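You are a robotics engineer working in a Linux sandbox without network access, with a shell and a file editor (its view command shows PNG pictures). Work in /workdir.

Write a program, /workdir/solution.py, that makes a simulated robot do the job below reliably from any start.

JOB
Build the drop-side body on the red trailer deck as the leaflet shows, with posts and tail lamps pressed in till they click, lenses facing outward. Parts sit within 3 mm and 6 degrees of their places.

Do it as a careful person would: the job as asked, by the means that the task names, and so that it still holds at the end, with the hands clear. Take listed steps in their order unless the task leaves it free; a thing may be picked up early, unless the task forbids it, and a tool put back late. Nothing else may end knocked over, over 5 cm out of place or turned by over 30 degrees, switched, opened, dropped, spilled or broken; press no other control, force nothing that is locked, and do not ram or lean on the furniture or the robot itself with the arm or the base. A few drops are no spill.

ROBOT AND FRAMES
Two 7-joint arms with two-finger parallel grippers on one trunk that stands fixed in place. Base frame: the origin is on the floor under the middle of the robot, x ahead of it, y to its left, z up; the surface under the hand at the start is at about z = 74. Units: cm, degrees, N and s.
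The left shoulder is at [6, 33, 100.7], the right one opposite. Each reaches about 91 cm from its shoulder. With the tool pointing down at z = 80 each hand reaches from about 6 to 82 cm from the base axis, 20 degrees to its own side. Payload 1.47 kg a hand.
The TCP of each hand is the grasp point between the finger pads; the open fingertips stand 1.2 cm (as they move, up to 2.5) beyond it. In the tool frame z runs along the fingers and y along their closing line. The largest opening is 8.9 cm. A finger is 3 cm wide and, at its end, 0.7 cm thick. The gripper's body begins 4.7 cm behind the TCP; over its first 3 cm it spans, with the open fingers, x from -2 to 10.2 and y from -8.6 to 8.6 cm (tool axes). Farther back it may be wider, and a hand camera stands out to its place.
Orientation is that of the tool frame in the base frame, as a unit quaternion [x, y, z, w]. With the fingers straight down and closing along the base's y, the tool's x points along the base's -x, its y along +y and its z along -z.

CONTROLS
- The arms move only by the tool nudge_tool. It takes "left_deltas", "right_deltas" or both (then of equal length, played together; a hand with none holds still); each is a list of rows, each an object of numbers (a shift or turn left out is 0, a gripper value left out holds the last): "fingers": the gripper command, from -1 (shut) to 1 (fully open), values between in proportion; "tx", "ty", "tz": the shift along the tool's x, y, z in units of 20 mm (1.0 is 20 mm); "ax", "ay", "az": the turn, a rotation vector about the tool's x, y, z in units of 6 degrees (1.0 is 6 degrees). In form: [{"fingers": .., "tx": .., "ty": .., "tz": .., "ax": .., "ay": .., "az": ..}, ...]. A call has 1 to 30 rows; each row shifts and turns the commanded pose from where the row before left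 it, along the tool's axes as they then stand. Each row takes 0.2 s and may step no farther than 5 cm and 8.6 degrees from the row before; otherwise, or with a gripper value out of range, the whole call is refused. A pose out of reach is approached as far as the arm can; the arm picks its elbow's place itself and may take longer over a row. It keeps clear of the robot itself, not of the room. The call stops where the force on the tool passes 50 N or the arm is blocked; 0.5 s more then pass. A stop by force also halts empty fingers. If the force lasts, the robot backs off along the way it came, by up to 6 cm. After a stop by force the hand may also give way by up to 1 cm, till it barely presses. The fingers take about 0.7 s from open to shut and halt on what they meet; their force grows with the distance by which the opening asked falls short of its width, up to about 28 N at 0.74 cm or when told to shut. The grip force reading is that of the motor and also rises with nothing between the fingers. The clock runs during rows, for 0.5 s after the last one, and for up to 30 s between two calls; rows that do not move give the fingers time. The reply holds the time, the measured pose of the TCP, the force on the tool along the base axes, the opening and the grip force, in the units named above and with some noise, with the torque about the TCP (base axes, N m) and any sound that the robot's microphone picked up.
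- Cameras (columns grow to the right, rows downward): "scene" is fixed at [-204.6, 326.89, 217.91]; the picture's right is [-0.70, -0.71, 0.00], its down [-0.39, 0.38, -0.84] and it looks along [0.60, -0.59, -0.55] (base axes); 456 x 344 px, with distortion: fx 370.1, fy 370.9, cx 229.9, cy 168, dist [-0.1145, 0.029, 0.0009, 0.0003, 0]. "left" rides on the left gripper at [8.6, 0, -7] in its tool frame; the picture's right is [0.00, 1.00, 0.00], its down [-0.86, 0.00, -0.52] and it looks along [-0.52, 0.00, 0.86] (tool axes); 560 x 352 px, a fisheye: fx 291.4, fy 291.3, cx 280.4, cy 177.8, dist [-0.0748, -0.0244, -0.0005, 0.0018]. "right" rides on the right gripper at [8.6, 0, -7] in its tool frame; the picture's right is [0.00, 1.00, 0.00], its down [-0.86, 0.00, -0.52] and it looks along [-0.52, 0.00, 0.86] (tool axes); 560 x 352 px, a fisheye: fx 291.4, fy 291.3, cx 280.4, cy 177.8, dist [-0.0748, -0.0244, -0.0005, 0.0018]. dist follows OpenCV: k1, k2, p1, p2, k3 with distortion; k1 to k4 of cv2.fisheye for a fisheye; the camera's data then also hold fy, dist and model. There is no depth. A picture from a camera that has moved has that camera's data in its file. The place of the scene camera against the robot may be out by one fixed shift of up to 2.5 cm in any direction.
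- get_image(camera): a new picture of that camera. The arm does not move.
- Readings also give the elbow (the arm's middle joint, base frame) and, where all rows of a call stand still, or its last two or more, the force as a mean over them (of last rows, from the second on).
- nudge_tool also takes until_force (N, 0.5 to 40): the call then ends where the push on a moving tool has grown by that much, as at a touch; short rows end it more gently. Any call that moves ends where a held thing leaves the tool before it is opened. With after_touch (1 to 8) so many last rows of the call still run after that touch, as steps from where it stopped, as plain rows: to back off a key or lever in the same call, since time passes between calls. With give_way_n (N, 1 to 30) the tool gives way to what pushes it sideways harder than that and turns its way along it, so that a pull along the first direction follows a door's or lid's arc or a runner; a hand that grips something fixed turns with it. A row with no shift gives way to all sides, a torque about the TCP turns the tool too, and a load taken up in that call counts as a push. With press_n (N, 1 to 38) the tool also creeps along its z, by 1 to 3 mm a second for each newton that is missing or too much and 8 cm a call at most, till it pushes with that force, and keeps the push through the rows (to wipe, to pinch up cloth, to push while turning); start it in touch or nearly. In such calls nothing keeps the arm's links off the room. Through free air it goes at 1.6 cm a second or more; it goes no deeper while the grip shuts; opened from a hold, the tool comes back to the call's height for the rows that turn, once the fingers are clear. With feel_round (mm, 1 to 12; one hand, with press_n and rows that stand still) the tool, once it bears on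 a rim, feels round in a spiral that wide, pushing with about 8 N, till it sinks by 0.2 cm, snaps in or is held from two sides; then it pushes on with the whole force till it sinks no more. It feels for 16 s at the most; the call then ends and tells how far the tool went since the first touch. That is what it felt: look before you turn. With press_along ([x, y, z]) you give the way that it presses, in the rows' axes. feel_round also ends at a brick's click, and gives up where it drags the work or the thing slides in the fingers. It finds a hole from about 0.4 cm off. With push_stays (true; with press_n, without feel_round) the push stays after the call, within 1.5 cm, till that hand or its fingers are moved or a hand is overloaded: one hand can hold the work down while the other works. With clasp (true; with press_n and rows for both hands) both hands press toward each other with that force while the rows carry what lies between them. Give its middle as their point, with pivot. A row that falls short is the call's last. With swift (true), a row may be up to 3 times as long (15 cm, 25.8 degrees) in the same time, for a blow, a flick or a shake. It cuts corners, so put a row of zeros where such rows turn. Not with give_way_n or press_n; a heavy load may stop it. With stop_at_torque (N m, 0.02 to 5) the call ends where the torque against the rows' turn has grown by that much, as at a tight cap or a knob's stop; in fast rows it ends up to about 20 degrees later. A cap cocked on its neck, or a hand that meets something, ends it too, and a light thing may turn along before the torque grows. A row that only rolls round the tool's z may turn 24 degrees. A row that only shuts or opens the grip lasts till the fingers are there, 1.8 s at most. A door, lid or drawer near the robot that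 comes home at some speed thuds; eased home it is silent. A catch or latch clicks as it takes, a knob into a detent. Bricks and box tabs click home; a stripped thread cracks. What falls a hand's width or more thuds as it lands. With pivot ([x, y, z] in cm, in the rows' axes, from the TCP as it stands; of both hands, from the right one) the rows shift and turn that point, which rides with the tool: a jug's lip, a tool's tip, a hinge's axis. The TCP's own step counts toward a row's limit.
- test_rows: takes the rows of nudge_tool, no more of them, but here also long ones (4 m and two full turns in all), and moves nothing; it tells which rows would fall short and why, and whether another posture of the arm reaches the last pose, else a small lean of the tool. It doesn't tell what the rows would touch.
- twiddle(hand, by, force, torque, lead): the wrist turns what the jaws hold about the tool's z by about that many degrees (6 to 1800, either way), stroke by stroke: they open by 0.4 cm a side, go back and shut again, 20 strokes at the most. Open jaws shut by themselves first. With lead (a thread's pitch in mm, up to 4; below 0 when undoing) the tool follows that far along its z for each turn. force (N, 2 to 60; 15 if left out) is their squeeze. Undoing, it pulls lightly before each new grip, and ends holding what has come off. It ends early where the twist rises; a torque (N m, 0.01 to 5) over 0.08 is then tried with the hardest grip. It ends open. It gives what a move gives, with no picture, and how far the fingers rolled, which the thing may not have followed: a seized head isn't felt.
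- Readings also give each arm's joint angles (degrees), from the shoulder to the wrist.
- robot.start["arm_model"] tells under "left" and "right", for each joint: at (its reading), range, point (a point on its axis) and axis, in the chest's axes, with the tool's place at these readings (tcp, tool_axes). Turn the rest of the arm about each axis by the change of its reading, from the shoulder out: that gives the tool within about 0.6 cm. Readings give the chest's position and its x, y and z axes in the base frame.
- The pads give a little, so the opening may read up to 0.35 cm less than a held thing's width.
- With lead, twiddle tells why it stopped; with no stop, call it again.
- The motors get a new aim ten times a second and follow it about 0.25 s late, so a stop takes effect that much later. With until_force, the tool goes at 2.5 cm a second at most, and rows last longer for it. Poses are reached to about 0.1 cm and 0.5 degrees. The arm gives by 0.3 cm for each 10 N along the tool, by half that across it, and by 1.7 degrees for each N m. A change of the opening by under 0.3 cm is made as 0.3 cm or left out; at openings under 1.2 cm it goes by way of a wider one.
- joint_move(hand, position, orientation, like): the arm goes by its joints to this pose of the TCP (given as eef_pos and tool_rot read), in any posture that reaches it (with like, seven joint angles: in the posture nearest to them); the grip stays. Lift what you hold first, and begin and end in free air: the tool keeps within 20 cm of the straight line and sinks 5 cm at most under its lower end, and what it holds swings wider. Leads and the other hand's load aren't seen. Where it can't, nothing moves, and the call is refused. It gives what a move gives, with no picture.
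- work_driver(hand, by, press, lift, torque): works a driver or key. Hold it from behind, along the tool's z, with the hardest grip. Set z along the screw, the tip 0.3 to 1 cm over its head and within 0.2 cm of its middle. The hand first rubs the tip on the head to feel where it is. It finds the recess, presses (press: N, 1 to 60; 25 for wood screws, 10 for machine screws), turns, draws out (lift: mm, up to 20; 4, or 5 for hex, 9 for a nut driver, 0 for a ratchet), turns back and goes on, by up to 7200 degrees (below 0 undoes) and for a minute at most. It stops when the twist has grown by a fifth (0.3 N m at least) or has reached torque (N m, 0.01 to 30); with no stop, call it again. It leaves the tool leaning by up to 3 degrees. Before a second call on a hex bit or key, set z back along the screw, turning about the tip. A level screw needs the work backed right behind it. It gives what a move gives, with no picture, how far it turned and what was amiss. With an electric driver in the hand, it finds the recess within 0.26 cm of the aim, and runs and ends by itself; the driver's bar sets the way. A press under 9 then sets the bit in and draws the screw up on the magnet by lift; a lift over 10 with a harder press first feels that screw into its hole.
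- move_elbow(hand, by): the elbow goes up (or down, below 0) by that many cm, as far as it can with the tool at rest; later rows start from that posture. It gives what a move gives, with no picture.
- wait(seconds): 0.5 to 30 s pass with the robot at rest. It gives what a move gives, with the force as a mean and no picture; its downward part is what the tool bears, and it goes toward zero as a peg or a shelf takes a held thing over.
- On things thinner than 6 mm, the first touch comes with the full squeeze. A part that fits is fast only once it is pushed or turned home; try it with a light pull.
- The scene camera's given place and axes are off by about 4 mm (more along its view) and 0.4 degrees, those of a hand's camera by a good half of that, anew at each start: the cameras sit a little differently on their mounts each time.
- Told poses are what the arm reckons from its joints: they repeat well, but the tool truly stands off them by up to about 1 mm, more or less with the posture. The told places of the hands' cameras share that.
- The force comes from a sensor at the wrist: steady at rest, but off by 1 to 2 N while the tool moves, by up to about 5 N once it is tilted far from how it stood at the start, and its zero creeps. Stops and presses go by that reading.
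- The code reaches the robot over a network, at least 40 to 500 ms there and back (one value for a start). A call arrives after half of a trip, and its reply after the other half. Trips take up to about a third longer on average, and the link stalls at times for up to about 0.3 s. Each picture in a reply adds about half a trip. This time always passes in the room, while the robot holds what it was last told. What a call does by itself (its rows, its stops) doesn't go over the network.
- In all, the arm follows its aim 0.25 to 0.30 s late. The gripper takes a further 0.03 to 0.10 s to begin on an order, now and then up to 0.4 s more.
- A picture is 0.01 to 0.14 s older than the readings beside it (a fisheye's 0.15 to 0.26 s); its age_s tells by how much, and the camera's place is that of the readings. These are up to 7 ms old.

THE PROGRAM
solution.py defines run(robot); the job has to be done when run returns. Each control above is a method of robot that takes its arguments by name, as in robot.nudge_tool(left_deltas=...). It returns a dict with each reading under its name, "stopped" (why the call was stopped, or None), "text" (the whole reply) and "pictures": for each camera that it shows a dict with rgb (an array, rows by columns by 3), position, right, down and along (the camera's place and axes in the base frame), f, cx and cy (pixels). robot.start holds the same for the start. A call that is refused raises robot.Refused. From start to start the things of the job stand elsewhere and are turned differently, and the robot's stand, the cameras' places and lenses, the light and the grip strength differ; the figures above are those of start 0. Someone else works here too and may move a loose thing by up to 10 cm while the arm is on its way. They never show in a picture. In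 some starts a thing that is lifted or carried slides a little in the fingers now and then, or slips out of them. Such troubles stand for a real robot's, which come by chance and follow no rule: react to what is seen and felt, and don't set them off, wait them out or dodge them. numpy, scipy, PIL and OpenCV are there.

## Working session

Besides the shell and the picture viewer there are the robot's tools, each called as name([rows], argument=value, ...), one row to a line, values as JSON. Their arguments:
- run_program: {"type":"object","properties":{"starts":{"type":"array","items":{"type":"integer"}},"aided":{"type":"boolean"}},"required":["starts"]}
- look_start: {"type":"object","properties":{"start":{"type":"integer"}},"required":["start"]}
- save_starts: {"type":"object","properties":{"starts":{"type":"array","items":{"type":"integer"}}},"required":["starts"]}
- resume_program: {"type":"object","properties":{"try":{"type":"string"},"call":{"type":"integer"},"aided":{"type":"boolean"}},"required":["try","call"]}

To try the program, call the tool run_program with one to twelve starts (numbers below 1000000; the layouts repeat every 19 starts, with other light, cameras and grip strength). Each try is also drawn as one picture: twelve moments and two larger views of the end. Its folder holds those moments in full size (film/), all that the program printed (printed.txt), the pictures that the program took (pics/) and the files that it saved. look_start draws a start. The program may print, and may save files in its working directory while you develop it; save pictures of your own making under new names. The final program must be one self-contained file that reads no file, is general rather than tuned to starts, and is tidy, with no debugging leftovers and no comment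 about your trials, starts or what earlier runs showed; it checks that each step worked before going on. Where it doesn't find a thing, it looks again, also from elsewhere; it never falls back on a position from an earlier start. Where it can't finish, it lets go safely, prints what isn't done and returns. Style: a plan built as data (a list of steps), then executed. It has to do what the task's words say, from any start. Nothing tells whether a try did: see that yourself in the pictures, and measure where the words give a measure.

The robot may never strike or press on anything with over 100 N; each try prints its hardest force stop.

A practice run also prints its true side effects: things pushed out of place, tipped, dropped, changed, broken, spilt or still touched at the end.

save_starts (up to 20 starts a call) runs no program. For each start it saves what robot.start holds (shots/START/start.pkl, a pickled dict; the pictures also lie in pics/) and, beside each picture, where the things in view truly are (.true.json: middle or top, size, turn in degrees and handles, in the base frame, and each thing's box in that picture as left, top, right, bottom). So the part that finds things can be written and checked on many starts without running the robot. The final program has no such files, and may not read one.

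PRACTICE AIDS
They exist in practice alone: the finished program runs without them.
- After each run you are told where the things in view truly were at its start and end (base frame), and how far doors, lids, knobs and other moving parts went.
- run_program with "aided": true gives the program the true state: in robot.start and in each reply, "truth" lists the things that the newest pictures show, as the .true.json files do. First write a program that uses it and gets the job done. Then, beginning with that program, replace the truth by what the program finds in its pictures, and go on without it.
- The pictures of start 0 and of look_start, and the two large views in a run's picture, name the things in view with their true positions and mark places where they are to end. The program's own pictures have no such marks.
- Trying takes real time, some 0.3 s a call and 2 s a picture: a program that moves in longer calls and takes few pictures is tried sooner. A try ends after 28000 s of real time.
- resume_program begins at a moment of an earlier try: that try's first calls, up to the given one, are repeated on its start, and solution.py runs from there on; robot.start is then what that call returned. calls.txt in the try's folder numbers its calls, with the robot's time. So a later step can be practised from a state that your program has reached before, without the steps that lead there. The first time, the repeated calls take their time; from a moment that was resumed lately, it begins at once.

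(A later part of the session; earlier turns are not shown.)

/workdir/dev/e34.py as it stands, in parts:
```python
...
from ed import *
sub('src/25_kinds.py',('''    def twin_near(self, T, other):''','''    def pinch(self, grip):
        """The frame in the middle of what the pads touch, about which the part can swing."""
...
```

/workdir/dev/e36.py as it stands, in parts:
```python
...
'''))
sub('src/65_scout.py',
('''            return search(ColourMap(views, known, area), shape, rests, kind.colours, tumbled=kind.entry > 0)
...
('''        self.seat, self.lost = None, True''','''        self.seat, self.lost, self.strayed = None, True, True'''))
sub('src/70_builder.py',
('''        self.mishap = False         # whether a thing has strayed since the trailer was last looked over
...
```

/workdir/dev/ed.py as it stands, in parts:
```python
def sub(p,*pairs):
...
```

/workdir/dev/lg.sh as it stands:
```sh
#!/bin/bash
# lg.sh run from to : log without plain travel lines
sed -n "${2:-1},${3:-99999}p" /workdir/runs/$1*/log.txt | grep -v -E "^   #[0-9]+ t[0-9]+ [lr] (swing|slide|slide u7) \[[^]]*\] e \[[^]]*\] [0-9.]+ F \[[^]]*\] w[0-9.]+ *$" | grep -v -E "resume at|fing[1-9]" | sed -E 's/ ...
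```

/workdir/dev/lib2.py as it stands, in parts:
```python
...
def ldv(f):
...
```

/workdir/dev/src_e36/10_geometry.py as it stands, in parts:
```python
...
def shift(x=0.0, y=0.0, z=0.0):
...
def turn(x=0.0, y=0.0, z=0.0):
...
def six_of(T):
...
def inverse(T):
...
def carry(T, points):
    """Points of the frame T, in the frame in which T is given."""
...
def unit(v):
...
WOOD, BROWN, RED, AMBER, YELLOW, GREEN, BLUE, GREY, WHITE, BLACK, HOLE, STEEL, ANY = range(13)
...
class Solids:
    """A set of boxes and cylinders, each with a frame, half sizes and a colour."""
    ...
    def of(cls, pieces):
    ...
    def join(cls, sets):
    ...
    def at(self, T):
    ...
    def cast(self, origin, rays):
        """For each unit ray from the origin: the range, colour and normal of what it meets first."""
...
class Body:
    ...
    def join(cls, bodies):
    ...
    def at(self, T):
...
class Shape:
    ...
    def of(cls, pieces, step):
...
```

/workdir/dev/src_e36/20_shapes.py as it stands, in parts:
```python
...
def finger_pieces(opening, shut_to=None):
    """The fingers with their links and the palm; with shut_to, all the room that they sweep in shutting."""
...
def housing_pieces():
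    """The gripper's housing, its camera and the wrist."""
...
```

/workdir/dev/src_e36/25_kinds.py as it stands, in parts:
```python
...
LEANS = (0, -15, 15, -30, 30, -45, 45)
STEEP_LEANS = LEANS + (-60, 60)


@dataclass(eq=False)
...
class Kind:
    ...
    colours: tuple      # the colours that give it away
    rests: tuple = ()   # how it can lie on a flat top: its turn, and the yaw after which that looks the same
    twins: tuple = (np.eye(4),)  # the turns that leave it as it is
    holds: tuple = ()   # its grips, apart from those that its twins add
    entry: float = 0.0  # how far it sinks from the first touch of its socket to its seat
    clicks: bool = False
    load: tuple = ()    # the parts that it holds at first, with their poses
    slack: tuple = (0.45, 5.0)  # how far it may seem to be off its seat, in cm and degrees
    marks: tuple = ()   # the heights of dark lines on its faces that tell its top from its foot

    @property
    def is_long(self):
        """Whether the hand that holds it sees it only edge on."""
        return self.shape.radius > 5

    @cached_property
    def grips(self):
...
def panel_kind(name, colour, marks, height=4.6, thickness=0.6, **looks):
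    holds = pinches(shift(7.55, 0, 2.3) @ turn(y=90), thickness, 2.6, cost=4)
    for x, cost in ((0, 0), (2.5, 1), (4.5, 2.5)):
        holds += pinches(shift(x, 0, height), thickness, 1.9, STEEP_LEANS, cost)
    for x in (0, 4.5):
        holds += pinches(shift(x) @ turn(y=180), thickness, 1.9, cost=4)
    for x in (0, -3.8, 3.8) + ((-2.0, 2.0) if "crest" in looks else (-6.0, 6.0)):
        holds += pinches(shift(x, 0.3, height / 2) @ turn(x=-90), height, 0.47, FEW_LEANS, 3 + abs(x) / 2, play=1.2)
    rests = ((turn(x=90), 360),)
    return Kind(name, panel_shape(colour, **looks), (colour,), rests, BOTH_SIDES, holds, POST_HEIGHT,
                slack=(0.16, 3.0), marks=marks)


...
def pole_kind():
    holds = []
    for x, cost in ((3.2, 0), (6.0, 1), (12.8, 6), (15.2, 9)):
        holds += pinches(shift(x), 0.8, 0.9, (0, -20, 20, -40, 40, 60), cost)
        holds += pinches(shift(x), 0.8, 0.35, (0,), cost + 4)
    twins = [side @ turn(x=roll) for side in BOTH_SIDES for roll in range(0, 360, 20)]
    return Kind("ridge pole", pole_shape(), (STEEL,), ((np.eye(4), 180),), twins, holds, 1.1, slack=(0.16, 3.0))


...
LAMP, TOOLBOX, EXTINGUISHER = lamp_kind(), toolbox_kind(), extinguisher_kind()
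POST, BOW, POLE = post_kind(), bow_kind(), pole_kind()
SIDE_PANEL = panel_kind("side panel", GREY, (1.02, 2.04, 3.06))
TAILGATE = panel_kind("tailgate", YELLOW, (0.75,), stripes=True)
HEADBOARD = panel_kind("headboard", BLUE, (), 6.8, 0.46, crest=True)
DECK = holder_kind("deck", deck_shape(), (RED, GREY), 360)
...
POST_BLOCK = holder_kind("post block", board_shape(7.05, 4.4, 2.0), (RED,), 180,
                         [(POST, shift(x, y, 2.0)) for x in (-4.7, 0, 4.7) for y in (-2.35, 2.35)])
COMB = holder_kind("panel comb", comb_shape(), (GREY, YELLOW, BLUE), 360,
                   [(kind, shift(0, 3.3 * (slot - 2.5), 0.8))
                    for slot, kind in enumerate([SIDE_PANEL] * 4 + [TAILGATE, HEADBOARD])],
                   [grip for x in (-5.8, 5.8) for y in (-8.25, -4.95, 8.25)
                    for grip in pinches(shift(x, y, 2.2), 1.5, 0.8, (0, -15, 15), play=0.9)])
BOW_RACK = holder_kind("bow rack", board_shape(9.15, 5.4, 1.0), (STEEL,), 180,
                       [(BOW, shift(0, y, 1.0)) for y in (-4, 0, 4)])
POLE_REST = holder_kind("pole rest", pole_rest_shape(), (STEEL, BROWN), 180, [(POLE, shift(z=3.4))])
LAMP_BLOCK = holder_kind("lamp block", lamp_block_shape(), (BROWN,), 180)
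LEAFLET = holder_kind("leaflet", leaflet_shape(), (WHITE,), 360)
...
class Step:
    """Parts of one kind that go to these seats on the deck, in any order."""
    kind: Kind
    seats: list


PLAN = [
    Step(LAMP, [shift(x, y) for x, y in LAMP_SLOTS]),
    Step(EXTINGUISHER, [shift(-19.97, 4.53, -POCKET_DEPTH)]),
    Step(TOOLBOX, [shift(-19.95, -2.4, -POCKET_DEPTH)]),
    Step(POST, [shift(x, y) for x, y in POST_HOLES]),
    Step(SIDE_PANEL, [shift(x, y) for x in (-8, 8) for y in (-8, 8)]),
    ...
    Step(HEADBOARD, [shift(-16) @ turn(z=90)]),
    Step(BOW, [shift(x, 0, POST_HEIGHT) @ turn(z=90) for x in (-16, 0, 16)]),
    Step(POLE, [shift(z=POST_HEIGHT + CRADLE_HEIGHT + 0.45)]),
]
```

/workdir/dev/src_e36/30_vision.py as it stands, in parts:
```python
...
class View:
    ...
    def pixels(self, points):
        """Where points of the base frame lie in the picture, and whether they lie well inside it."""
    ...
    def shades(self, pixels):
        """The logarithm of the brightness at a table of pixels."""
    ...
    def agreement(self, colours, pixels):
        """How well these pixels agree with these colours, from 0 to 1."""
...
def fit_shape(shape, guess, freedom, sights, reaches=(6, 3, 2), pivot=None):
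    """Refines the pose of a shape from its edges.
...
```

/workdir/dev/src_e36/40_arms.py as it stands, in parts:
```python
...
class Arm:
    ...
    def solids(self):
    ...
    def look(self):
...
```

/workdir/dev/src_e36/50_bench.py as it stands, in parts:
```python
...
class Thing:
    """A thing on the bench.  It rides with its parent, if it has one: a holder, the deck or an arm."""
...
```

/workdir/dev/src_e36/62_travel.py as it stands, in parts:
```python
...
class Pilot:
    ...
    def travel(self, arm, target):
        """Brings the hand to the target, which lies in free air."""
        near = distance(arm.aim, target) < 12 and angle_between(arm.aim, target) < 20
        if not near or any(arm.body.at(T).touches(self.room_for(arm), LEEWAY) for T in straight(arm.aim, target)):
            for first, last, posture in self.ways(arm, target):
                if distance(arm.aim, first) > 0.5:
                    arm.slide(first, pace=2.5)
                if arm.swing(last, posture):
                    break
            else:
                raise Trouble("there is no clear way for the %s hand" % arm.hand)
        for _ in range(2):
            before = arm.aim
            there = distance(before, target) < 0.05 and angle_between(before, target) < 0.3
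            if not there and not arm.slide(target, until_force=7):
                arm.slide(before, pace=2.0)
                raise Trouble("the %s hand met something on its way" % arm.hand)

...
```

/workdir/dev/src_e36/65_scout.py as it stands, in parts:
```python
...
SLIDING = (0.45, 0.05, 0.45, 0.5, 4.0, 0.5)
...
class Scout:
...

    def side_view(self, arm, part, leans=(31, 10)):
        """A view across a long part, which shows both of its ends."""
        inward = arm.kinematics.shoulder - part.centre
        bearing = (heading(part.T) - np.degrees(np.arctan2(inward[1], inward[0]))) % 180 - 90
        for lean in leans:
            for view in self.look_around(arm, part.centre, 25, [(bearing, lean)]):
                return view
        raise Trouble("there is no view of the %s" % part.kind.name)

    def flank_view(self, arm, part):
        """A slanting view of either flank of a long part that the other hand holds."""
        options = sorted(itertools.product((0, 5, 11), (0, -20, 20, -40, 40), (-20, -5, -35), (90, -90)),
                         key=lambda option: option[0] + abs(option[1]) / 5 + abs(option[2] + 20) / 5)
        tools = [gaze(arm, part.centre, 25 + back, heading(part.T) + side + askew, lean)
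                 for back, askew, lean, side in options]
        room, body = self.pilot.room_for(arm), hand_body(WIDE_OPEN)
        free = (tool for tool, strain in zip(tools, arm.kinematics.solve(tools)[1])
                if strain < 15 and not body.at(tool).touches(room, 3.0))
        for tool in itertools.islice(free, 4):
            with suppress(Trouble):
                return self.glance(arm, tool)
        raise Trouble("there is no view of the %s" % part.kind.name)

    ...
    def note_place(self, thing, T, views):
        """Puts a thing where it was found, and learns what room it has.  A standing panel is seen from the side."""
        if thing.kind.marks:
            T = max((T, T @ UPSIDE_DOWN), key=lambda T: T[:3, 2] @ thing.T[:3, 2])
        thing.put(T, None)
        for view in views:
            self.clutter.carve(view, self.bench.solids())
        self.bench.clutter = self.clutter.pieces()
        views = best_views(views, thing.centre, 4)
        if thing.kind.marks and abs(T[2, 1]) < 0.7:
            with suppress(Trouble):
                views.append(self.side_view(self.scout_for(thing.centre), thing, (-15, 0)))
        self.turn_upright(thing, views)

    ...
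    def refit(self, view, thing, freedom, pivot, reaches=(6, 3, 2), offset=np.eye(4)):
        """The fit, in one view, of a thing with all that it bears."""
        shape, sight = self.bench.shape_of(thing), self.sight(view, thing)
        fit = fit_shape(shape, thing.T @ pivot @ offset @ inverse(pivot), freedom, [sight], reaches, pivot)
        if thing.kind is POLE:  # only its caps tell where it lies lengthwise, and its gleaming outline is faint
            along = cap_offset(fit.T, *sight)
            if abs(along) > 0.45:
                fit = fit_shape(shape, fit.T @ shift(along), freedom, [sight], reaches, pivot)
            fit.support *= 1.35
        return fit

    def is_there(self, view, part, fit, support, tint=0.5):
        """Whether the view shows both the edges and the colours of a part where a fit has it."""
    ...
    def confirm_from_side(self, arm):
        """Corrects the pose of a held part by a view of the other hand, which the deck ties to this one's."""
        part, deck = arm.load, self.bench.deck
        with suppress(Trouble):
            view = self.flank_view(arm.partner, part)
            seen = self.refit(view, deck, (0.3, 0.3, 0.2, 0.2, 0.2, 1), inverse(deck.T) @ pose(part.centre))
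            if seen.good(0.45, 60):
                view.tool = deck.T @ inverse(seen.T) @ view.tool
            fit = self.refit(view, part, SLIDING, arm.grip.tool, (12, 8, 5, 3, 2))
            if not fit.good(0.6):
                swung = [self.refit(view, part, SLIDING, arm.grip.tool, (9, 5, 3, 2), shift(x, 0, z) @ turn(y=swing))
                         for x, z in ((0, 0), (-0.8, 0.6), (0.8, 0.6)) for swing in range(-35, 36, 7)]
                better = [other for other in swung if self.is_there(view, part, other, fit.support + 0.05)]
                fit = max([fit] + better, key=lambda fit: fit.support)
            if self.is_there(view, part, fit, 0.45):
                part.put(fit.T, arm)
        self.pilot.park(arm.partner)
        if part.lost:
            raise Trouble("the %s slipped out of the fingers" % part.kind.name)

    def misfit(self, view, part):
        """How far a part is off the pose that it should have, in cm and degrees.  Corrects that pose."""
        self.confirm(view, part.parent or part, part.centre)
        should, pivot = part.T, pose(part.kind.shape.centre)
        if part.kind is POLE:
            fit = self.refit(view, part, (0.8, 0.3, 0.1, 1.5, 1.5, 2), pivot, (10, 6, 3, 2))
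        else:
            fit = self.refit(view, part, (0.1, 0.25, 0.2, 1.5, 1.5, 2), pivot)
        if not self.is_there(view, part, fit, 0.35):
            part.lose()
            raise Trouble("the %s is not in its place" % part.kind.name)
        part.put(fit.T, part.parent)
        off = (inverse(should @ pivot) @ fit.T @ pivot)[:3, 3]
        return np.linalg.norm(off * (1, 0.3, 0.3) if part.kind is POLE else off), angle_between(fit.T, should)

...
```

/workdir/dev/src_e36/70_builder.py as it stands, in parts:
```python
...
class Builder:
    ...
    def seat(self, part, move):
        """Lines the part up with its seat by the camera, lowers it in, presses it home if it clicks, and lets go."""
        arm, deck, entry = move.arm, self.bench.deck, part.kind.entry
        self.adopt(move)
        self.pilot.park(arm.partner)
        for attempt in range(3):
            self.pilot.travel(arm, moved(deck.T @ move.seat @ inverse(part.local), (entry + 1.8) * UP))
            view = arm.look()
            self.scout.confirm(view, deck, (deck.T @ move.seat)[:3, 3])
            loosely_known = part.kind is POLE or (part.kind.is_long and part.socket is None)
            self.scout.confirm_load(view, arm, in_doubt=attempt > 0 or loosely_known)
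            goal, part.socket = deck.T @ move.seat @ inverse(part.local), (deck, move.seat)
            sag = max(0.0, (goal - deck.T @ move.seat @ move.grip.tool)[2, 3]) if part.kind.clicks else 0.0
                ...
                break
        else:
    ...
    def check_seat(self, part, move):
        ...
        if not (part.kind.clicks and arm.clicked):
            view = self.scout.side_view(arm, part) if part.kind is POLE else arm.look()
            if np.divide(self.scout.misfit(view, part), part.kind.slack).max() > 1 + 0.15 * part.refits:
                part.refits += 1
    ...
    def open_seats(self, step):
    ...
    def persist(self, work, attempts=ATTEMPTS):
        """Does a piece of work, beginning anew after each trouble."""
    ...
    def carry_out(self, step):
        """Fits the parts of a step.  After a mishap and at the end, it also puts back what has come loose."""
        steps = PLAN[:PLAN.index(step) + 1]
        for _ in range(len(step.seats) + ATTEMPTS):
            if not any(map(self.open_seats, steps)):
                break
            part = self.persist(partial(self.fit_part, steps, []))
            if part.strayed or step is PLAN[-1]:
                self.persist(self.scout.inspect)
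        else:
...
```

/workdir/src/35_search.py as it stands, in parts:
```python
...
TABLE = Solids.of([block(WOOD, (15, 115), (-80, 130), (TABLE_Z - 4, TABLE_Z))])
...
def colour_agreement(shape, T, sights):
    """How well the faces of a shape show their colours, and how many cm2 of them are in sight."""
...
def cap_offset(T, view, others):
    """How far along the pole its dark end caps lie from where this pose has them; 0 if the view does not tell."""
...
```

```bash
cd /workdir && dev/lg.sh 043_start112 | sed -n '/TROUBLE the side panel slipped/,/^TAKE tailgate/p' | grep -v -E "inspect|^ fit (tool|fire)|look" | cut -c1-170 | head -90; grep -n -A24 "^def cap_offset" src/35_search.py
```

```text
 TROUBLE the side panel slipped out of the fingers
 #229 l DROP [39.41 -13.67 92.90] e [0.00 0.00 0.00] 0.0 F [-1. -1. 1.] w0.00 stopped (left): the held thing left the tool 
 FIND AGAIN side panel
 search 0.62 0.62 0.61 [ 43.6 -11.1 74.3]
 search 0.65 0.65 0.64 [ 43.7 -11.2 74.3]
 FOUND [43.66 -11.19 74.30] up [0.00 1.00 0.00] NoneType truth None
INSPECT
 fit deck [0.10 -0.17 -0.04 0.01 -0.02 -0.13] 0.96 428
TAKE side panel left lean 0 at [66.73 19.71 74.80] real 608
 fit panel comb [-0.05 0.07 -0.04 -0.01 0.00 -0.20] 0.72 549
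 fit side panel [-0.03 0.01 -0.00 0.17 -0.01 -0.01] 0.72 91
 #252 l fing0.0 [66.69 19.79 79.93] e [0.02 -0.02 -0.03] 0.3 F [ 0. -1. -0.] w0.55 
 #253 l slide u9 [66.60 19.79 83.00] e [-0.07 -0.02 0.04] 0.3 F [ 0. -1. -1.] w0.55 
SEAT side panel left lean 0 at [37.44 -15.17 78.50] real 621
 fit deck [0.14 -0.11 0.07 -0.05 -0.01 -0.19] 0.90 468
 fit load [-0.00 0.00 0.01 0.03 -0.12 0.01] 0.00 0
 #259 l slide u5 [37.52 -15.33 88.62] e [-0.02 -0.06 5.48] 0.3 F [-1. -0. -1.] w0.55 UF 
 #260 l slide p8 [37.45 -15.16 83.67] e [-0.09 0.11 -4.95] 2.4 F [-1. 0. 6.] w0.62 
 inserted True [-0.09 0.11 -0.07]
 fit deck [-0.06 0.17 -0.11 0.09 0.02 0.07] 0.87 712
 fit side panel [0.01 -0.00 -0.01 -0.09 -0.20 0.36] 0.97 80
 misfit 0.02 0.4
TAKE side panel left lean 0 at [69.96 20.17 74.77] real 661
 fit panel comb [0.00 -0.03 -0.06 -0.01 -0.00 0.04] 0.76 561
 fit side panel [-0.01 0.00 -0.01 0.15 -0.04 -0.02] 0.72 97
 #268 l fing0.0 [69.69 22.59 79.89] e [0.04 -0.04 -0.01] 0.3 F [ 0. -1. -0.] w0.55 
 #269 l slide u9 [69.63 22.65 82.88] e [-0.02 0.02 -0.02] 0.3 F [ 0. -1. -1.] w0.55 
SEAT side panel left lean 0 at [53.48 -16.03 78.47] real 670
 fit deck [0.11 -0.27 0.11 -0.09 0.02 -0.07] 0.92 446
 fit load [0.05 -0.00 0.29 0.31 -1.88 0.12] 0.00 0
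 TROUBLE there is no clear way for the right hand
 fit deck [0.04 0.29 -0.02 -0.04 -0.15 0.21] 0.90 584
 fit side panel [0.00 -0.00 -0.13 0.07 -1.11 0.04] 0.87 92
 SIDE [0.18 -0.12 0.03] 1.2 
 #278 l slide u5 [51.14 -16.19 88.99] e [0.06 -0.04 5.65] 0.7 F [ 0. -1. -0.] w0.55 UF 
 #279 l slide p8 [51.00 -16.30 85.15] e [-0.08 -0.15 -3.84] 8.9 F [-0. -1. 0.] w0.55 it sank and bears again, or is held from two sides 
 #280 l slide u5 [51.02 -16.35 85.15] e [0.02 -0.05 1.81] 0.1 F [-0. -1. 0.] w0.55 UF 
 #281 l slide p8 [51.54 -17.27 85.13] e [0.54 -0.97 -0.02] 2.3 F [0. 1. 7.] w0.55 
 inserted False [0.46 -1.12 1.19]
 #282 l slide u9 [51.29 -17.36 90.33] e [-0.25 -0.09 -0.61] 0.5 F [ 0. -1. -1.] w0.55 
 fit deck [-0.05 0.11 -0.00 0.00 -0.01 0.00] 0.84 496
 fit load [-0.00 -0.03 1.06 0.16 0.07 -0.22] 0.00 0
 TROUBLE there is no clear way for the right hand
 fit deck [-0.06 0.18 -0.07 -0.20 -0.13 0.31] 0.88 594
 fit side panel [0.22 -0.00 -0.23 0.01 -2.92 0.04] 0.16 91
 SIDE [0.10 -0.10 -0.01] 0.1 
 #289 l slide u5 [51.08 -16.17 86.19] e [0.05 -0.11 1.80] 0.8 F [ 0. -1. 0.] w0.55 UF 
 #290 l slide p8 [51.09 -16.32 85.01] e [0.06 -0.26 -1.17] 3.7 F [ 0. -2. 0.] w0.55 it sank and bears again, or is held from two sides 
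 inserted True [0.06 -0.26 0.02]
 fit deck [-0.16 0.12 -0.09 0.08 -0.02 0.06] 0.68 677
 fit side panel [-0.01 0.33 -0.01 0.56 0.07 1.17] 0.71 64
 misfit 0.33 1.3
 TROUBLE the side panel does not sit right
TAKE side panel right lean 1 at [53.37 -16.41 78.48] real 740
 fit deck [0.02 0.02 0.04 -0.04 -0.03 0.11] 0.84 625
 fit side panel [0.08 0.05 0.00 -0.02 0.00 -0.89] 0.55 89
 #299 r fing0.0 [53.30 -16.40 83.73] e [0.00 -0.02 0.01] 0.2 F [ 1. -2. -0.] w0.55 
 #300 r slide u9 [53.32 -16.34 90.77] e [0.02 0.04 0.05] 0.2 F [-1. -0. -1.] w0.51 
SEAT side panel right lean 0 at [53.39 -16.06 78.49] real 754
 fit deck [0.04 0.08 0.04 -0.02 -0.01 0.01] 0.89 481
 fit load [0.00 0.00 0.00 -0.00 0.00 0.00] 0.00 0
 fit deck [0.18 -0.01 -0.14 0.07 0.11 0.20] 0.85 459
 fit side panel [0.48 -0.00 0.01 0.02 0.48 -0.02] 0.17 91
 SIDE [-0.09 0.08 0.03] 0.2 
 #308 r slide u5 [53.44 -15.93 83.94] e [-0.00 0.02 0.76] 0.3 F [-1. -0. 1.] w0.51 UF 
 inserted True [-0.00 0.02 0.16]
 fit deck [-0.11 -0.04 -0.04 0.01 -0.01 0.08] 0.84 696
 fit side panel [0.01 -0.06 0.04 0.09 -0.15 -0.64] 0.44 96
 misfit 0.07 0.7
TAKE side panel left lean 45 at [73.23 20.54 74.70] real 803
 fit panel comb [-0.01 0.02 -0.04 0.01 -0.01 0.18] 0.75 404
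 fit side panel [-0.00 0.00 -0.00 0.09 0.00 0.02] 0.66 82
 #318 l fing0.0 [72.59 25.69 80.19] e [0.01 -0.04 -0.00] 0.2 F [ 0. -1. -0.] w0.59 
 #319 l slide u9 [72.54 25.69 83.19] e [-0.04 -0.04 -0.00] 0.2 F [ 1. -1. -0.] w0.59 
OFFER side panel left lean 34 at [50.00 -0.27 86.32] real 822
 fit load [0.01 -0.00 -0.04 0.02 -0.10 0.03] 0.00 0
TAKE side panel right lean 26 at [50.00 -0.27 86.32] real 826
 fit side panel [-0.23 0.01 -0.00 0.38 0.00 0.02] 0.87 79
 fit side panel [-0.23 0.01 -0.00 0.38 0.00 0.02] 0.87 79
 #327 r fing0.0 [49.94 -3.48 91.25] e [-0.02 -0.02 -0.01] 0.3 F [1. 0. 0.] w0.59 
SEAT side panel right lean 15 at [52.47 -31.98 78.54] real 837
 fit deck [0.03 -0.02 0.01 0.00 -0.05 -0.04] 0.79 652
 fit load [-0.01 -0.00 -0.01 -0.01 0.01 0.01] 0.00 0
 fit deck [0.11 -0.05 -0.06 -0.06 0.02 -0.18] 0.80 543
 fit side panel [0.09 0.03 -0.13 -0.35 0.28 -0.01] 0.99 99
 SIDE [-0.22 0.05 0.09] 0.3 
 #340 r slide u5 [54.80 -32.13 83.92] e [0.02 -0.03 0.61] 0.1 F [ 0. -1. 0.] w0.59 UF 
 inserted True [0.02 -0.03 0.01]
 fit deck [-0.02 0.10 0.01 -0.02 0.02 -0.04] 0.80 768
 fit side panel [-0.00 -0.02 0.04 0.02 0.17 -0.03] 0.99 76
183:def cap_offset(T, view, others):
184-    """How far along the pole its dark end caps lie from where this pose has them; 0 if the view does not tell."""
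185-    offsets, eye, worth = np.arange(-5, 5.01, 0.1), view.eye, 0.0
186-    near_side = 0.3 * unit(carry(inverse(T), eye) * (0, 1, 1))
187-    for end in (-1, 1):
188-        points = carry(T, (offsets[:, None] + end * np.array([16.7, 17.55, 18.5]))[..., None] * (1, 0, 0) + near_side)
189-        (pixels, inside), rays = view.pixels(points), points - eye
190-        free = others.cast(eye, unit(rays).reshape(-1, 3))[0].reshape(-1, 3) > np.linalg.norm(rays, axis=2) - 0.3
191-        clear = (inside & free & (np.abs(unit(rays) @ T[:3, 0]) < 0.85)).all(axis=1)
192-        inner, cap, outer = view.shades(pixels).T
193-        worth += clear * np.maximum(np.minimum(inner, outer) - cap, 0) * view.agreement(STEEL, pixels[:, 0])
194-    peak = np.maximum(worth - 0.4 * worth.max(), 0) * (np.abs(offsets - offsets[worth.argmax()]) < 1)
195-    return np.average(offsets, weights=peak) if worth.max() > 0.3 else 0.0
196-
197-
198-def best_views(views, point, count):
199-    """The views that show this point largest."""
200-    def worth(view):
201-        off_centre = np.linalg.norm((view.pixels(point)[0] - view.centre) / view.focal)
202-        return (1.3 - off_centre ** 2) / np.linalg.norm(point - view.eye)
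203-    return sorted((view for view in views if view.shows(point)), key=worth, reverse=True)[:count]
204-
205-
206-def level_pivot(shape, T):
207-    """A frame in the middle of the shape whose axes are those of the base."""
```

```bash
cd /workdir/dev && OMP_NUM_THREADS=1 python y18.py 041_start87 1.4 2 050:pole 051:pole
```

```text
(no output)
```

View /workdir/v/a.png

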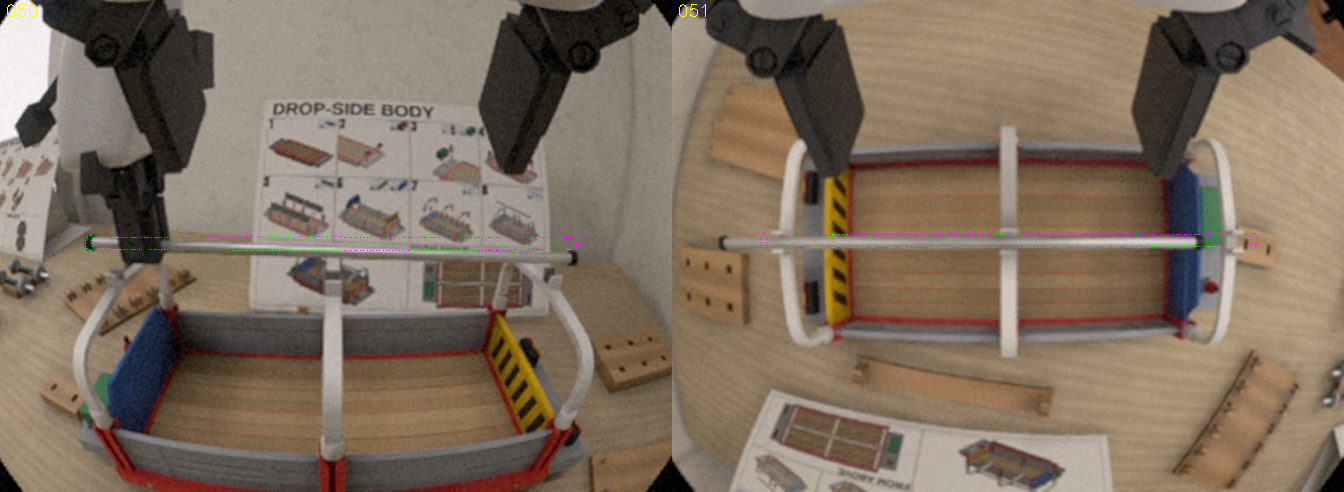

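```bash
cd /workdir/dev && cat > y74.py <<'E'
from lib2 import *
KINDS={k.name:k for k in (DECK,COMB,POST_BLOCK,BOW_RACK,POLE_REST,LEAFLET,TOOLBOX,LAMP,EXTINGUISHER,LAMP_BLOCK,POST,BOW,POLE,SIDE_PANEL,TAILGATE,HEADBOARD)}
v=ldv('/workdir/runs/041_start87/v_050.pkl')
T=[T for n,T,p in v.things if n=='ridge pole'][0]
o=Solids.join([TABLE,v.fingers,Solids.of(finger_pieces(v.partner[1])+housing_pieces()).at(v.partner[0])]+[KINDS[n].shape.solids.at(t) for n,t,p in v.things if t is not T])
pivot=inverse(T)@v.partner[0]
f=fit_shape(POLE.shape,T,SLIDING,[(v,o)],(12,8,5,3,2),pivot); print(six_of(inverse(T)@f.T),f.support,f.amount,pivot[:3,3]); T=f.T
print(cap_offset(T,v,o))
offsets, eye = np.arange(-5, 5.01, 0.1), v.eye
near_side = 0.3 * unit(carry(inverse(T), eye) * (0, 1, 1))
for end in (-1, 1):
    points = carry(T, (offsets[:, None] + end * np.array([16.7, 17.55, 18.5]))[..., None] * (1, 0, 0) + near_side)
    (pixels, inside), rays = v.pixels(points), points - eye
    free = o.cast(eye, unit(rays).reshape(-1, 3))[0].reshape(-1, 3) > np.linalg.norm(rays, axis=2) - 0.3
    clear = (inside & free & (np.abs(unit(rays) @ T[:3, 0]) < 0.85)).all(axis=1)
    inner, cap, outer = v.shades(pixels).T
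    w=np.maximum(np.minimum(inner, outer) - cap, 0) * v.agreement(STEEL, pixels[:, 0])
    print(end); print(np.c_[offsets,clear,w,inner,cap,outer,v.agreement(STEEL, pixels[:, 0])][(w>.15)|(abs(offsets)<.25)])
E
OMP_NUM_THREADS=1 python y74.py
```

```text
[-0.09 -0.   -0.15 -0.01 -0.92  0.01] 0.3683113124928179 136.56601415373893 [-12.75  -0.     1.48]
-4.7493760522413195
-1
[[-5.    1.    0.2   5.44  5.25  6.15  1.  ]
 [-4.9   1.    0.19  5.46  5.28  6.13  1.  ]
 [-4.8   1.    0.19  5.48  5.29  6.09  1.  ]
 [-4.7   1.    0.21  5.5   5.28  6.04  0.97]
 [-4.6   1.    0.24  5.53  5.28  5.9   0.97]
 [-4.5   1.    0.28  5.57  5.28  5.65  0.96]
 [-0.2   1.    0.15  5.46  4.56  5.71  0.17]
 [-0.1   1.    0.21  5.56  4.33  5.72  0.17]
 [-0.    1.    0.19  5.61  4.23  5.73  0.14]
 [ 0.1   1.    0.39  5.59  4.19  5.72  0.28]
 [ 0.2   1.    0.33  5.59  4.4   5.72  0.28]
 [ 0.3   1.    0.29  5.6   4.73  5.68  0.33]
 [ 0.4   1.    0.2   5.59  5.02  5.6   0.35]]
1
[[-5.    1.    0.48  6.02  5.47  5.94  1.  ]
 [-4.9   1.    0.61  6.02  5.38  5.99  1.  ]
 [-4.8   1.    0.65  6.02  5.36  6.02  1.  ]
 [-4.7   1.    0.53  6.    5.47  6.02  1.  ]
 [-4.6   1.    0.47  5.95  5.48  5.99  1.  ]
 [-4.5   1.    0.44  5.86  5.42  6.02  1.  ]
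 [-4.4   1.    0.26  5.74  5.48  6.01  1.  ]
 [-0.2   1.    0.    5.6   5.6   5.52  0.98]
 [-0.1   1.    0.    5.58  5.58  5.51  0.98]
 [-0.    1.    0.    5.55  5.56  5.5   0.99]
 [ 0.1   1.    0.    5.56  5.52  5.51  1.  ]
 [ 0.2   1.    0.    5.55  5.55  5.52  0.99]]
```

```bash
cd /workdir && grep -E "look|misfit|^SEAT|^TAKE" runs/043_start112/log.txt | sed -n '/#26[0-9] look/,/#31[5-9] look/p' | tr '\n' ';' | cut -c1-900; cd dev; grep -E "#(28[0-9]|29[0-9]|30[0-9]|31[0-3]) look" ../runs/043_start112/log.txt | awk '{print $4":side"}' | tr '\n' ' ' > /tmp/ids; cat /tmp/ids; OMP_NUM_THREADS=1 python y18.py 043_start112 1.0 3 $(cat /tmp/ids)
```

```text
   #263 look l 050;  misfit 0.02 0.4;TAKE side panel left lean 0 at [69.96 20.17 74.77] real 661;   #266 look l 051;SEAT side panel left lean 0 at [53.48 -16.03 78.47] real 670;   #273 look l 052;   #275 look r 053;   #284 look l 054;   #286 look r 055;   #293 look l 056;  misfit 0.33 1.3;TAKE side panel right lean 1 at [53.37 -16.41 78.48] real 740;   #297 look r 057;SEAT side panel right lean 0 at [53.39 -16.06 78.49] real 754;   #302 look r 058;   #305 look l 059;   #311 look r 060;  misfit 0.07 0.7;TAKE side panel left lean 45 at [73.23 20.54 74.70] real 803;   #316 look l 061;
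054:side 055:side 056:side 057:side 058:side 059:side 060:side 
```

View /workdir/v/a.png

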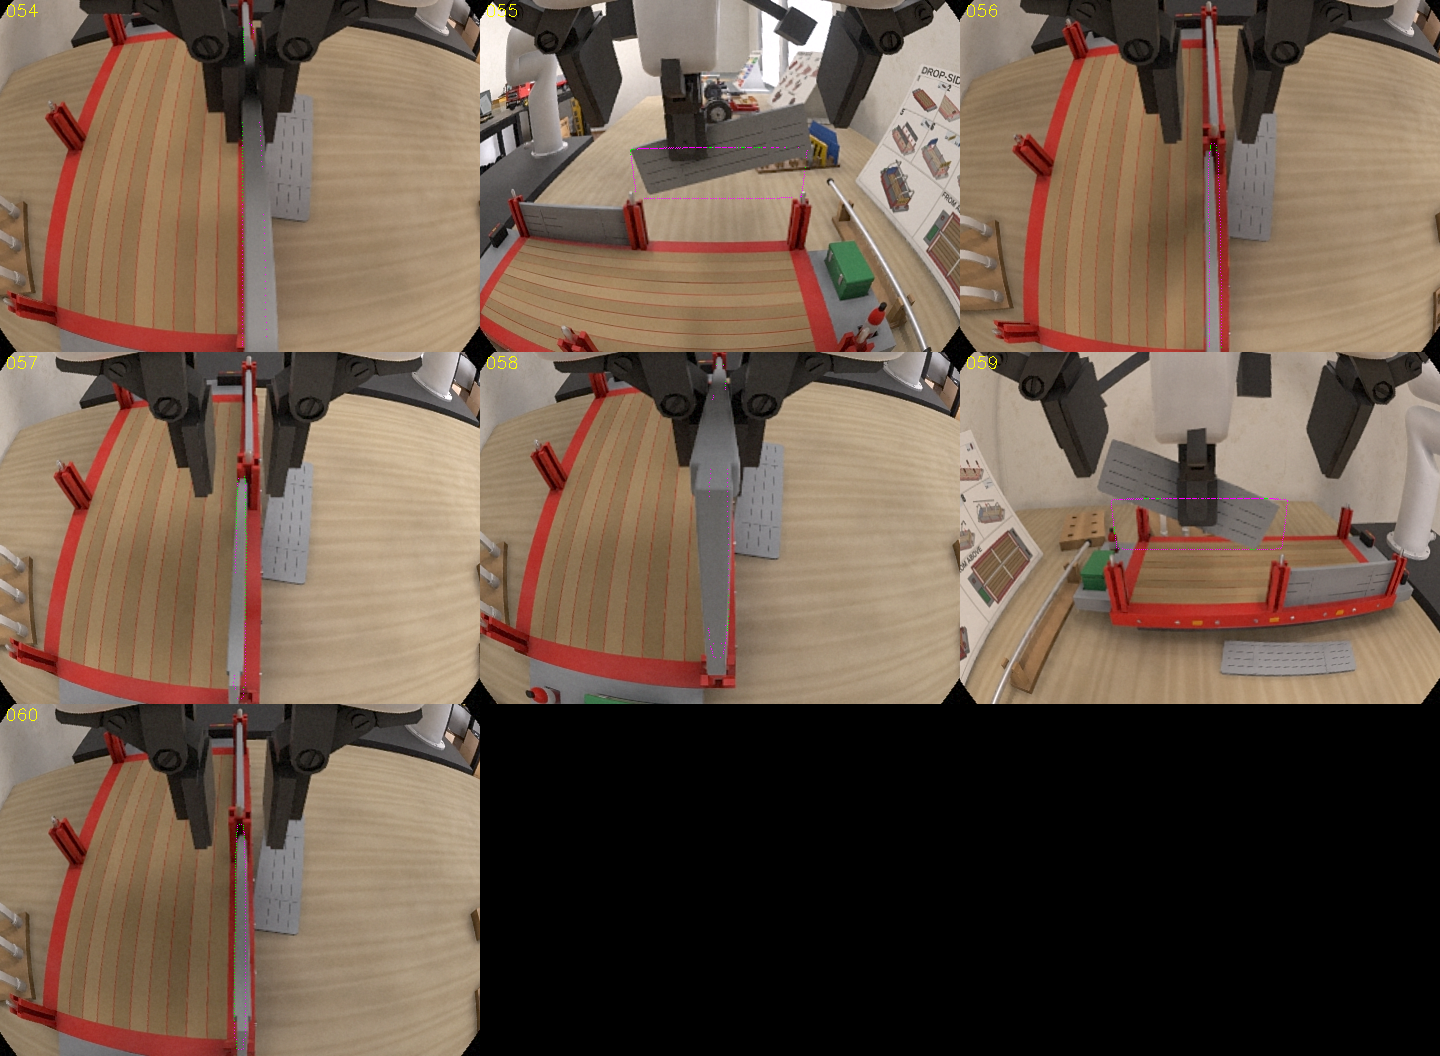

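```bash
cd /workdir/dev && sed -n 146,182p ../src/35_search.py; cat > y75.py <<'E'
from lib2 import *
KINDS={k.name:k for k in (DECK,COMB,POST_BLOCK,BOW_RACK,POLE_REST,LEAFLET,TOOLBOX,LAMP,EXTINGUISHER,LAMP_BLOCK,POST,BOW,POLE,SIDE_PANEL,TAILGATE,HEADBOARD)}
for i in (55,59):
    v=ldv('/workdir/runs/043_start112/v_%03d.pkl'%i)
    n,T=[(n,T) for n,T,p in v.things if p=='Arm'][0]; K=KINDS[n]
    o=Solids.join([TABLE,v.fingers,Solids.of(finger_pieces(v.partner[1])+housing_pieces()).at(v.partner[0])]+[KINDS[n].shape.solids.at(t) for n,t,p in v.things if t is not T])
    pivot=inverse(T)@v.partner[0]; print(pivot[:3,3])
    R=[]
    for x,z in itertools.product((-1.6,-.8,0,.8,1.6),(-1.8,-1.2,-.6,0,.6)):
        for sw in range(-28,29,7):
            f=fit_shape(K.shape,T@pivot@shift(x,0,z)@turn(y=sw)@inverse(pivot),SLIDING,[(v,o)],(9,5,3,2),pivot)
            R.append((f.support,f.amount,colour_agreement(K.shape,f.T,[(v,o)])[0],x,z,sw,*six_of(inverse(T@pivot)@f.T@pivot)[[0,2,4]]))
    R=np.array(sorted(R,reverse=True)); print(R[:8]); m=(R[:,3]==0)&(R[:,4]==0)|(abs(R[:,3])==.8)&(R[:,4]==.6); print(R[m][:3])
E
OMP_NUM_THREADS=1 python y75.py
```

```text
def colour_agreement(shape, T, sights):
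    """How well the faces of a shape show their colours, and how many cm2 of them are in sight."""
    total = area = 0.0
    for view, others in sights:
        points, eye = carry(T, shape.face_points), view.eye
        pixels, inside = view.pixels(points)
        rays = unit(points - eye)
        facing = -(rays * (shape.face_normals @ T[:3, :3].T)).sum(axis=1)
        keep = inside & (facing > 0.1) & (shape.face_colours != ANY)
        keep &= np.arange(len(keep)) % (1 + keep.sum() // 400) == 0
        met = Solids.join([shape.solids.at(T), others]).cast(eye, rays[keep])[0]
        keep[keep] = met > np.linalg.norm(points[keep] - eye, axis=1) - 0.05
        weights = (facing * shape.face_areas)[keep]
        total += float(weights @ view.agreement(shape.face_colours[keep], pixels[keep]))
        area += float(weights.sum())
    return total / (area + 1e-6), area


def uprightness(kind, T, sights):
    """Above 0 if a panel's dark markings lie as they should at this pose, below 0 if it is upside down."""
    lines = np.array([(x, 0.3, z + aside)
                      for x in np.linspace(-6, 6, 61) for z in kind.marks for aside in (-0.3, 0, 0.3)])
    contrasts = []
    for view, others in sights:
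        eye = view.eye
        front = T @ BOTH_SIDES[int(carry(inverse(T), eye)[1] < 0)]
        points = np.array([carry(front, lines), carry(front @ UPSIDE_DOWN, lines)])
        (pixels, inside), rays = view.pixels(points), points - eye
        free = others.cast(eye, unit(rays).reshape(-1, 3))[0].reshape(2, -1) > np.linalg.norm(rays, axis=2) - 0.1
        clear = (inside & free & (unit(rays) @ front[:3, 1] < -0.45)).reshape(2, -1, 3).all(axis=(0, 2))
        shades = view.shades(pixels)
        contrasts += list(((shades[0] - shades[1]).reshape(-1, 3) @ (0.5, -1, 0.5))[clear])
    return np.sum(contrasts) / (len(contrasts) + 30)


[2.52 0.02 6.41]
[[  0.6  103.74   0.57  -0.8   -1.2   14.    -0.58  -1.37  14.51]
 [  0.59 102.41   0.58   0.    -1.8    7.    -0.54  -1.44  14.06]
 [  0.58 103.24   0.58  -0.8   -1.8    7.    -0.55  -1.43  14.1 ]
 [  0.57 104.7    0.58   0.8   -1.8    7.    -0.51  -1.47  13.94]
 [  0.57 103.59   0.58   0.    -1.2   14.    -0.55  -1.4   14.2 ]
 [  0.55 102.63   0.58  -0.8   -1.2   21.    -0.69  -1.33  16.4 ]
 [  0.52 102.34   0.58  -0.8   -0.6   21.    -0.67  -1.3   16.18]
 [  0.51 102.58   0.59   0.    -1.8   14.    -0.6   -1.46  15.06]]
[[  0.36 102.54   0.39   0.     0.    14.    -0.25   0.11  14.95]
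 [  0.35 101.2    0.36  -0.8    0.6   14.    -0.2    0.49  15.1 ]
 [  0.28 102.75   0.37  -0.8    0.6   21.    -0.35   0.41  17.23]]
[-0.    0.    5.21]
[[ 0.94 95.66  0.79  0.   -1.8  21.   -0.2  -2.36 22.79]
 [ 0.94 94.7   0.78 -0.8  -1.8  28.   -0.21 -2.36 22.84]
 [ 0.91 97.39  0.78  0.   -1.8  28.   -0.2  -2.36 22.84]
 [ 0.73 94.51  0.75 -0.8  -1.8  21.   -0.76 -2.12 22.82]
 [ 0.67 94.86  0.71 -1.6  -1.8  28.   -1.22 -1.93 22.86]
 [ 0.66 92.66  0.7  -1.6  -1.8  21.   -1.56 -1.79 22.81]
 [ 0.63 93.45  0.68 -1.6  -1.2  28.   -1.68 -1.73 22.86]
 [ 0.62 91.29  0.67 -1.6  -1.2  21.   -1.84 -1.67 22.84]]
[[ 0.41 96.22  0.29  0.8   0.6  21.    0.93  0.34 22.63]
 [ 0.29 94.54  0.39  0.    0.   21.    0.72 -0.33 19.53]
 [ 0.28 97.81  0.39  0.    0.   28.    0.55 -0.28 26.14]]
```

```bash
cd /workdir/dev && rm -rf src_e36 && cp -r ../src src_e36 && cat > e37.py <<'E'
from ed import sub
sub('src/25_kinds.py',
("""    marks: tuple = ()   # the heights""","""    check_leans: tuple = ()  # if it is checked from the side once it is fitted: the hand's leans for that view
    marks: tuple = ()   # the heights"""),
("slack=(0.16, 3.0), marks=marks)","slack=(0.25, 3.0), check_leans=SLANTING, marks=marks)"),
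("""((np.eye(4), 180),), twins, holds, 1.1, slack=(0.16, 3.0))""","""((np.eye(4), 180),), twins, holds, 1.1,
                slack=(0.16, 3.0), check_leans=OVERHEAD)"""),
("""STEEP_LEANS = LEANS + (-60, 60)
""","""STEEP_LEANS = LEANS + (-60, 60)
OVERHEAD, SLANTING = (31, 10), (-15, 0)  # the leans at which a hand's camera looks down, or at a flank
"""),
("""    seats: list
""","""    seats: list
    looked_over: bool = False  # whether the whole trailer is inspected after it
"""),
("for x in (-16, 0, 16)]),","for x in (-16, 0, 16)], looked_over=True),"),
("CRADLE_HEIGHT + 0.45)]),","CRADLE_HEIGHT + 0.45)], looked_over=True),"),
)
sub('src/65_scout.py',
("def side_view(self, arm, part, leans=(31, 10)):","def side_view(self, arm, part, leans=OVERHEAD):"),
("thing, (-15, 0)))","thing, SLANTING))"),
("""    def flank_view(self""",'''    def checking_view(self, arm, part):
        """A view of a part that the hand has just let go of: from the side, if it needs that and the hand can."""
        with suppress(Trouble):
            return self.side_view(arm, part, part.kind.check_leans)
        return arm.look()

    def flank_view(self'''),
("""            along = cap_offset(fit.T, *sight)
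            if abs(along) > 0.45:
                fit = fit_shape(shape, fit.T @ shift(along), freedom, [sight], reaches, pivot)
""","""            for _ in range(2):
                along = cap_offset(fit.T, *sight)
                if abs(along) > 0.45:
                    fit = fit_shape(shape, fit.T @ shift(along), freedom, [sight], reaches, pivot)
"""),
("""                swung = [self.refit(view, part, SLIDING, arm.grip.tool, (9, 5, 3, 2), shift(x, 0, z) @ turn(y=swing))
                         for x, z in ((0, 0), (-0.8, 0.6), (0.8, 0.6)) for swing in range(-35, 36, 7)]
""","""                swings = np.arange(-35, 36, 55 / part.kind.shape.radius)
                swung = [self.refit(view, part, SLIDING, arm.grip.tool, (9, 5, 3, 2), shift(x, 0, z) @ turn(y=swing))
                         for x in (-1, 0, 1) for z in (-2.4, -1.6, -0.8, 0, 0.8) for swing in swings]
"""),
("self.is_there(view, part, fit, 0.35):","self.is_there(view, part, fit, 0.45):"),
)
sub('src/70_builder.py',
("""            view = self.scout.side_view(arm, part) if part.kind is POLE else arm.look()
""","""            view = self.scout.checking_view(arm, part)
"""),
("""            loosely_known = part.kind is POLE or (part.kind.is_long and part.socket is None)
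""","""            from_holder = part.socket is not None and part.socket[0] is not deck
            loosely_known = part.kind is POLE or (part.kind.is_long and not from_holder)
"""),
("After a mishap and at the end, it also","After a mishap and where the plan says so, it also"),
("""            if not any(map(self.open_seats, steps)):
                break
            part = self.persist(partial(self.fit_part, steps, []))
            if part.strayed or step is PLAN[-1]:
""","""            if not any(map(self.open_seats, steps)):
                break
            part = self.persist(partial(self.fit_part, steps, []))
            if part.strayed or (step.looked_over and not self.open_seats(step)):
"""),
)
E
python e37.py && cd .. && ./build.sh dev/trace.py && awk 'length>120{print FILENAME": "FNR": "length}' src/*.py
cd dev; cat > y76.py <<'E'
from lib2 import *
KINDS={k.name:k for k in (DECK,COMB,POST_BLOCK,BOW_RACK,POLE_REST,LEAFLET,TOOLBOX,LAMP,EXTINGUISHER,LAMP_BLOCK,POST,BOW,POLE,SIDE_PANEL,TAILGATE,HEADBOARD)}
for run,i in (('041_start87',50),('043_start112',55),('043_start112',59)):
    v=ldv('/workdir/runs/%s/v_%03d.pkl'%(run,i))
    n,T=[(n,T) for n,T,p in v.things if p=='Arm'][0]; K=KINDS[n]
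    o=Solids.join([TABLE,v.fingers,Solids.of(finger_pieces(v.partner[1])+housing_pieces()).at(v.partner[0])]+[KINDS[n].shape.solids.at(t) for n,t,p in v.things if t is not T])
    pivot=inverse(T)@v.partner[0]
    class S(Scout):
        def sight(s,view,thing): return view,o
    class Bn:
        def shape_of(s,t): return t.kind.shape
    s=S(Bn(),None); part=Thing(K,T); t=time.time()
    f=s.refit(v,part,SLIDING,pivot,(12,8,5,3,2)); print(n,six_of(inverse(T@pivot)@f.T@pivot),f.support)
    sw=[s.refit(v,part,SLIDING,pivot,(9,5,3,2),shift(x,0,z)@turn(y=swing)) for x in (-1,0,1) for z in (-2.4,-1.6,-.8,0,.8) for swing in np.arange(-35,36,55/K.shape.radius)]
    b=sorted([f for f in sw if s.is_there(v,part,f,.45)],key=lambda f:-f.support)
    for f in b[:3]: print('  ',six_of(inverse(T@pivot)@f.T@pivot),f.support)
    print(len(sw),time.time()-t)
E
OMP_NUM_THREADS=1 python y76.py
```

```text
2826 solution.py
src/70_builder.py: 278: 122
ridge pole [-0.01  0.01  0.18 -0.03  2.05 -0.2 ] 1.064553381356408
   [-0.08  0.    0.17 -0.01  2.13 -0.35] 1.0793348270065495
   [-0.    0.01  0.18 -0.03  2.01 -0.17] 1.0738380162615535
   [-0.03  0.    0.17 -0.01  2.07 -0.26] 1.0716252862213766
345 19.901227235794067
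side panel [ 0.35 -0.   -0.23  0.01 -2.5   0.04] 0.14188951754702972
   [-0.53 -0.   -1.44  0.05 14.01 -0.09] 0.5776423107142535
   [-0.69 -0.01 -1.31  0.07 16.33  0.04] 0.5369493177052385
   [-0.58 -0.01 -1.26  0.04 15.13 -0.04] 0.5173010282330753
165 6.380852460861206
side panel [-0.19  0.   -0.19 -0.01  0.94  0.02] 0.11316866750623575
   [-0.2   0.   -2.36 -0.08 22.8  -0.01] 0.9359666034257397
   [-0.21  0.   -2.36 -0.09 22.85 -0.04] 0.9345044919290286
   [-0.19  0.   -2.36 -0.07 22.75  0.06] 0.9340990323311863
165 6.5427165031433105
```

```bash
cd /workdir/dev && python - <<'E'
from ed import sub
sub('src/65_scout.py',("""        with suppress(Trouble):
            return self.side_view(arm, part, part.kind.check_leans)
""","""        if part.kind.check_leans:
            with suppress(Trouble):
                return self.side_view(arm, part, part.kind.check_leans)
"""))
sub('src/70_builder.py',("Fits the parts of a step.  After a mishap and where the plan says so, it also puts back what has come loose.","Fits the parts of a step.  After a mishap, or if the plan says so, it puts back what has come loose."))
E
cd .. && ./build.sh dev/trace.py && awk 'length>120{print FILENAME": "FNR": "length}' src/*.py
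```

```text
2827 solution.py
```

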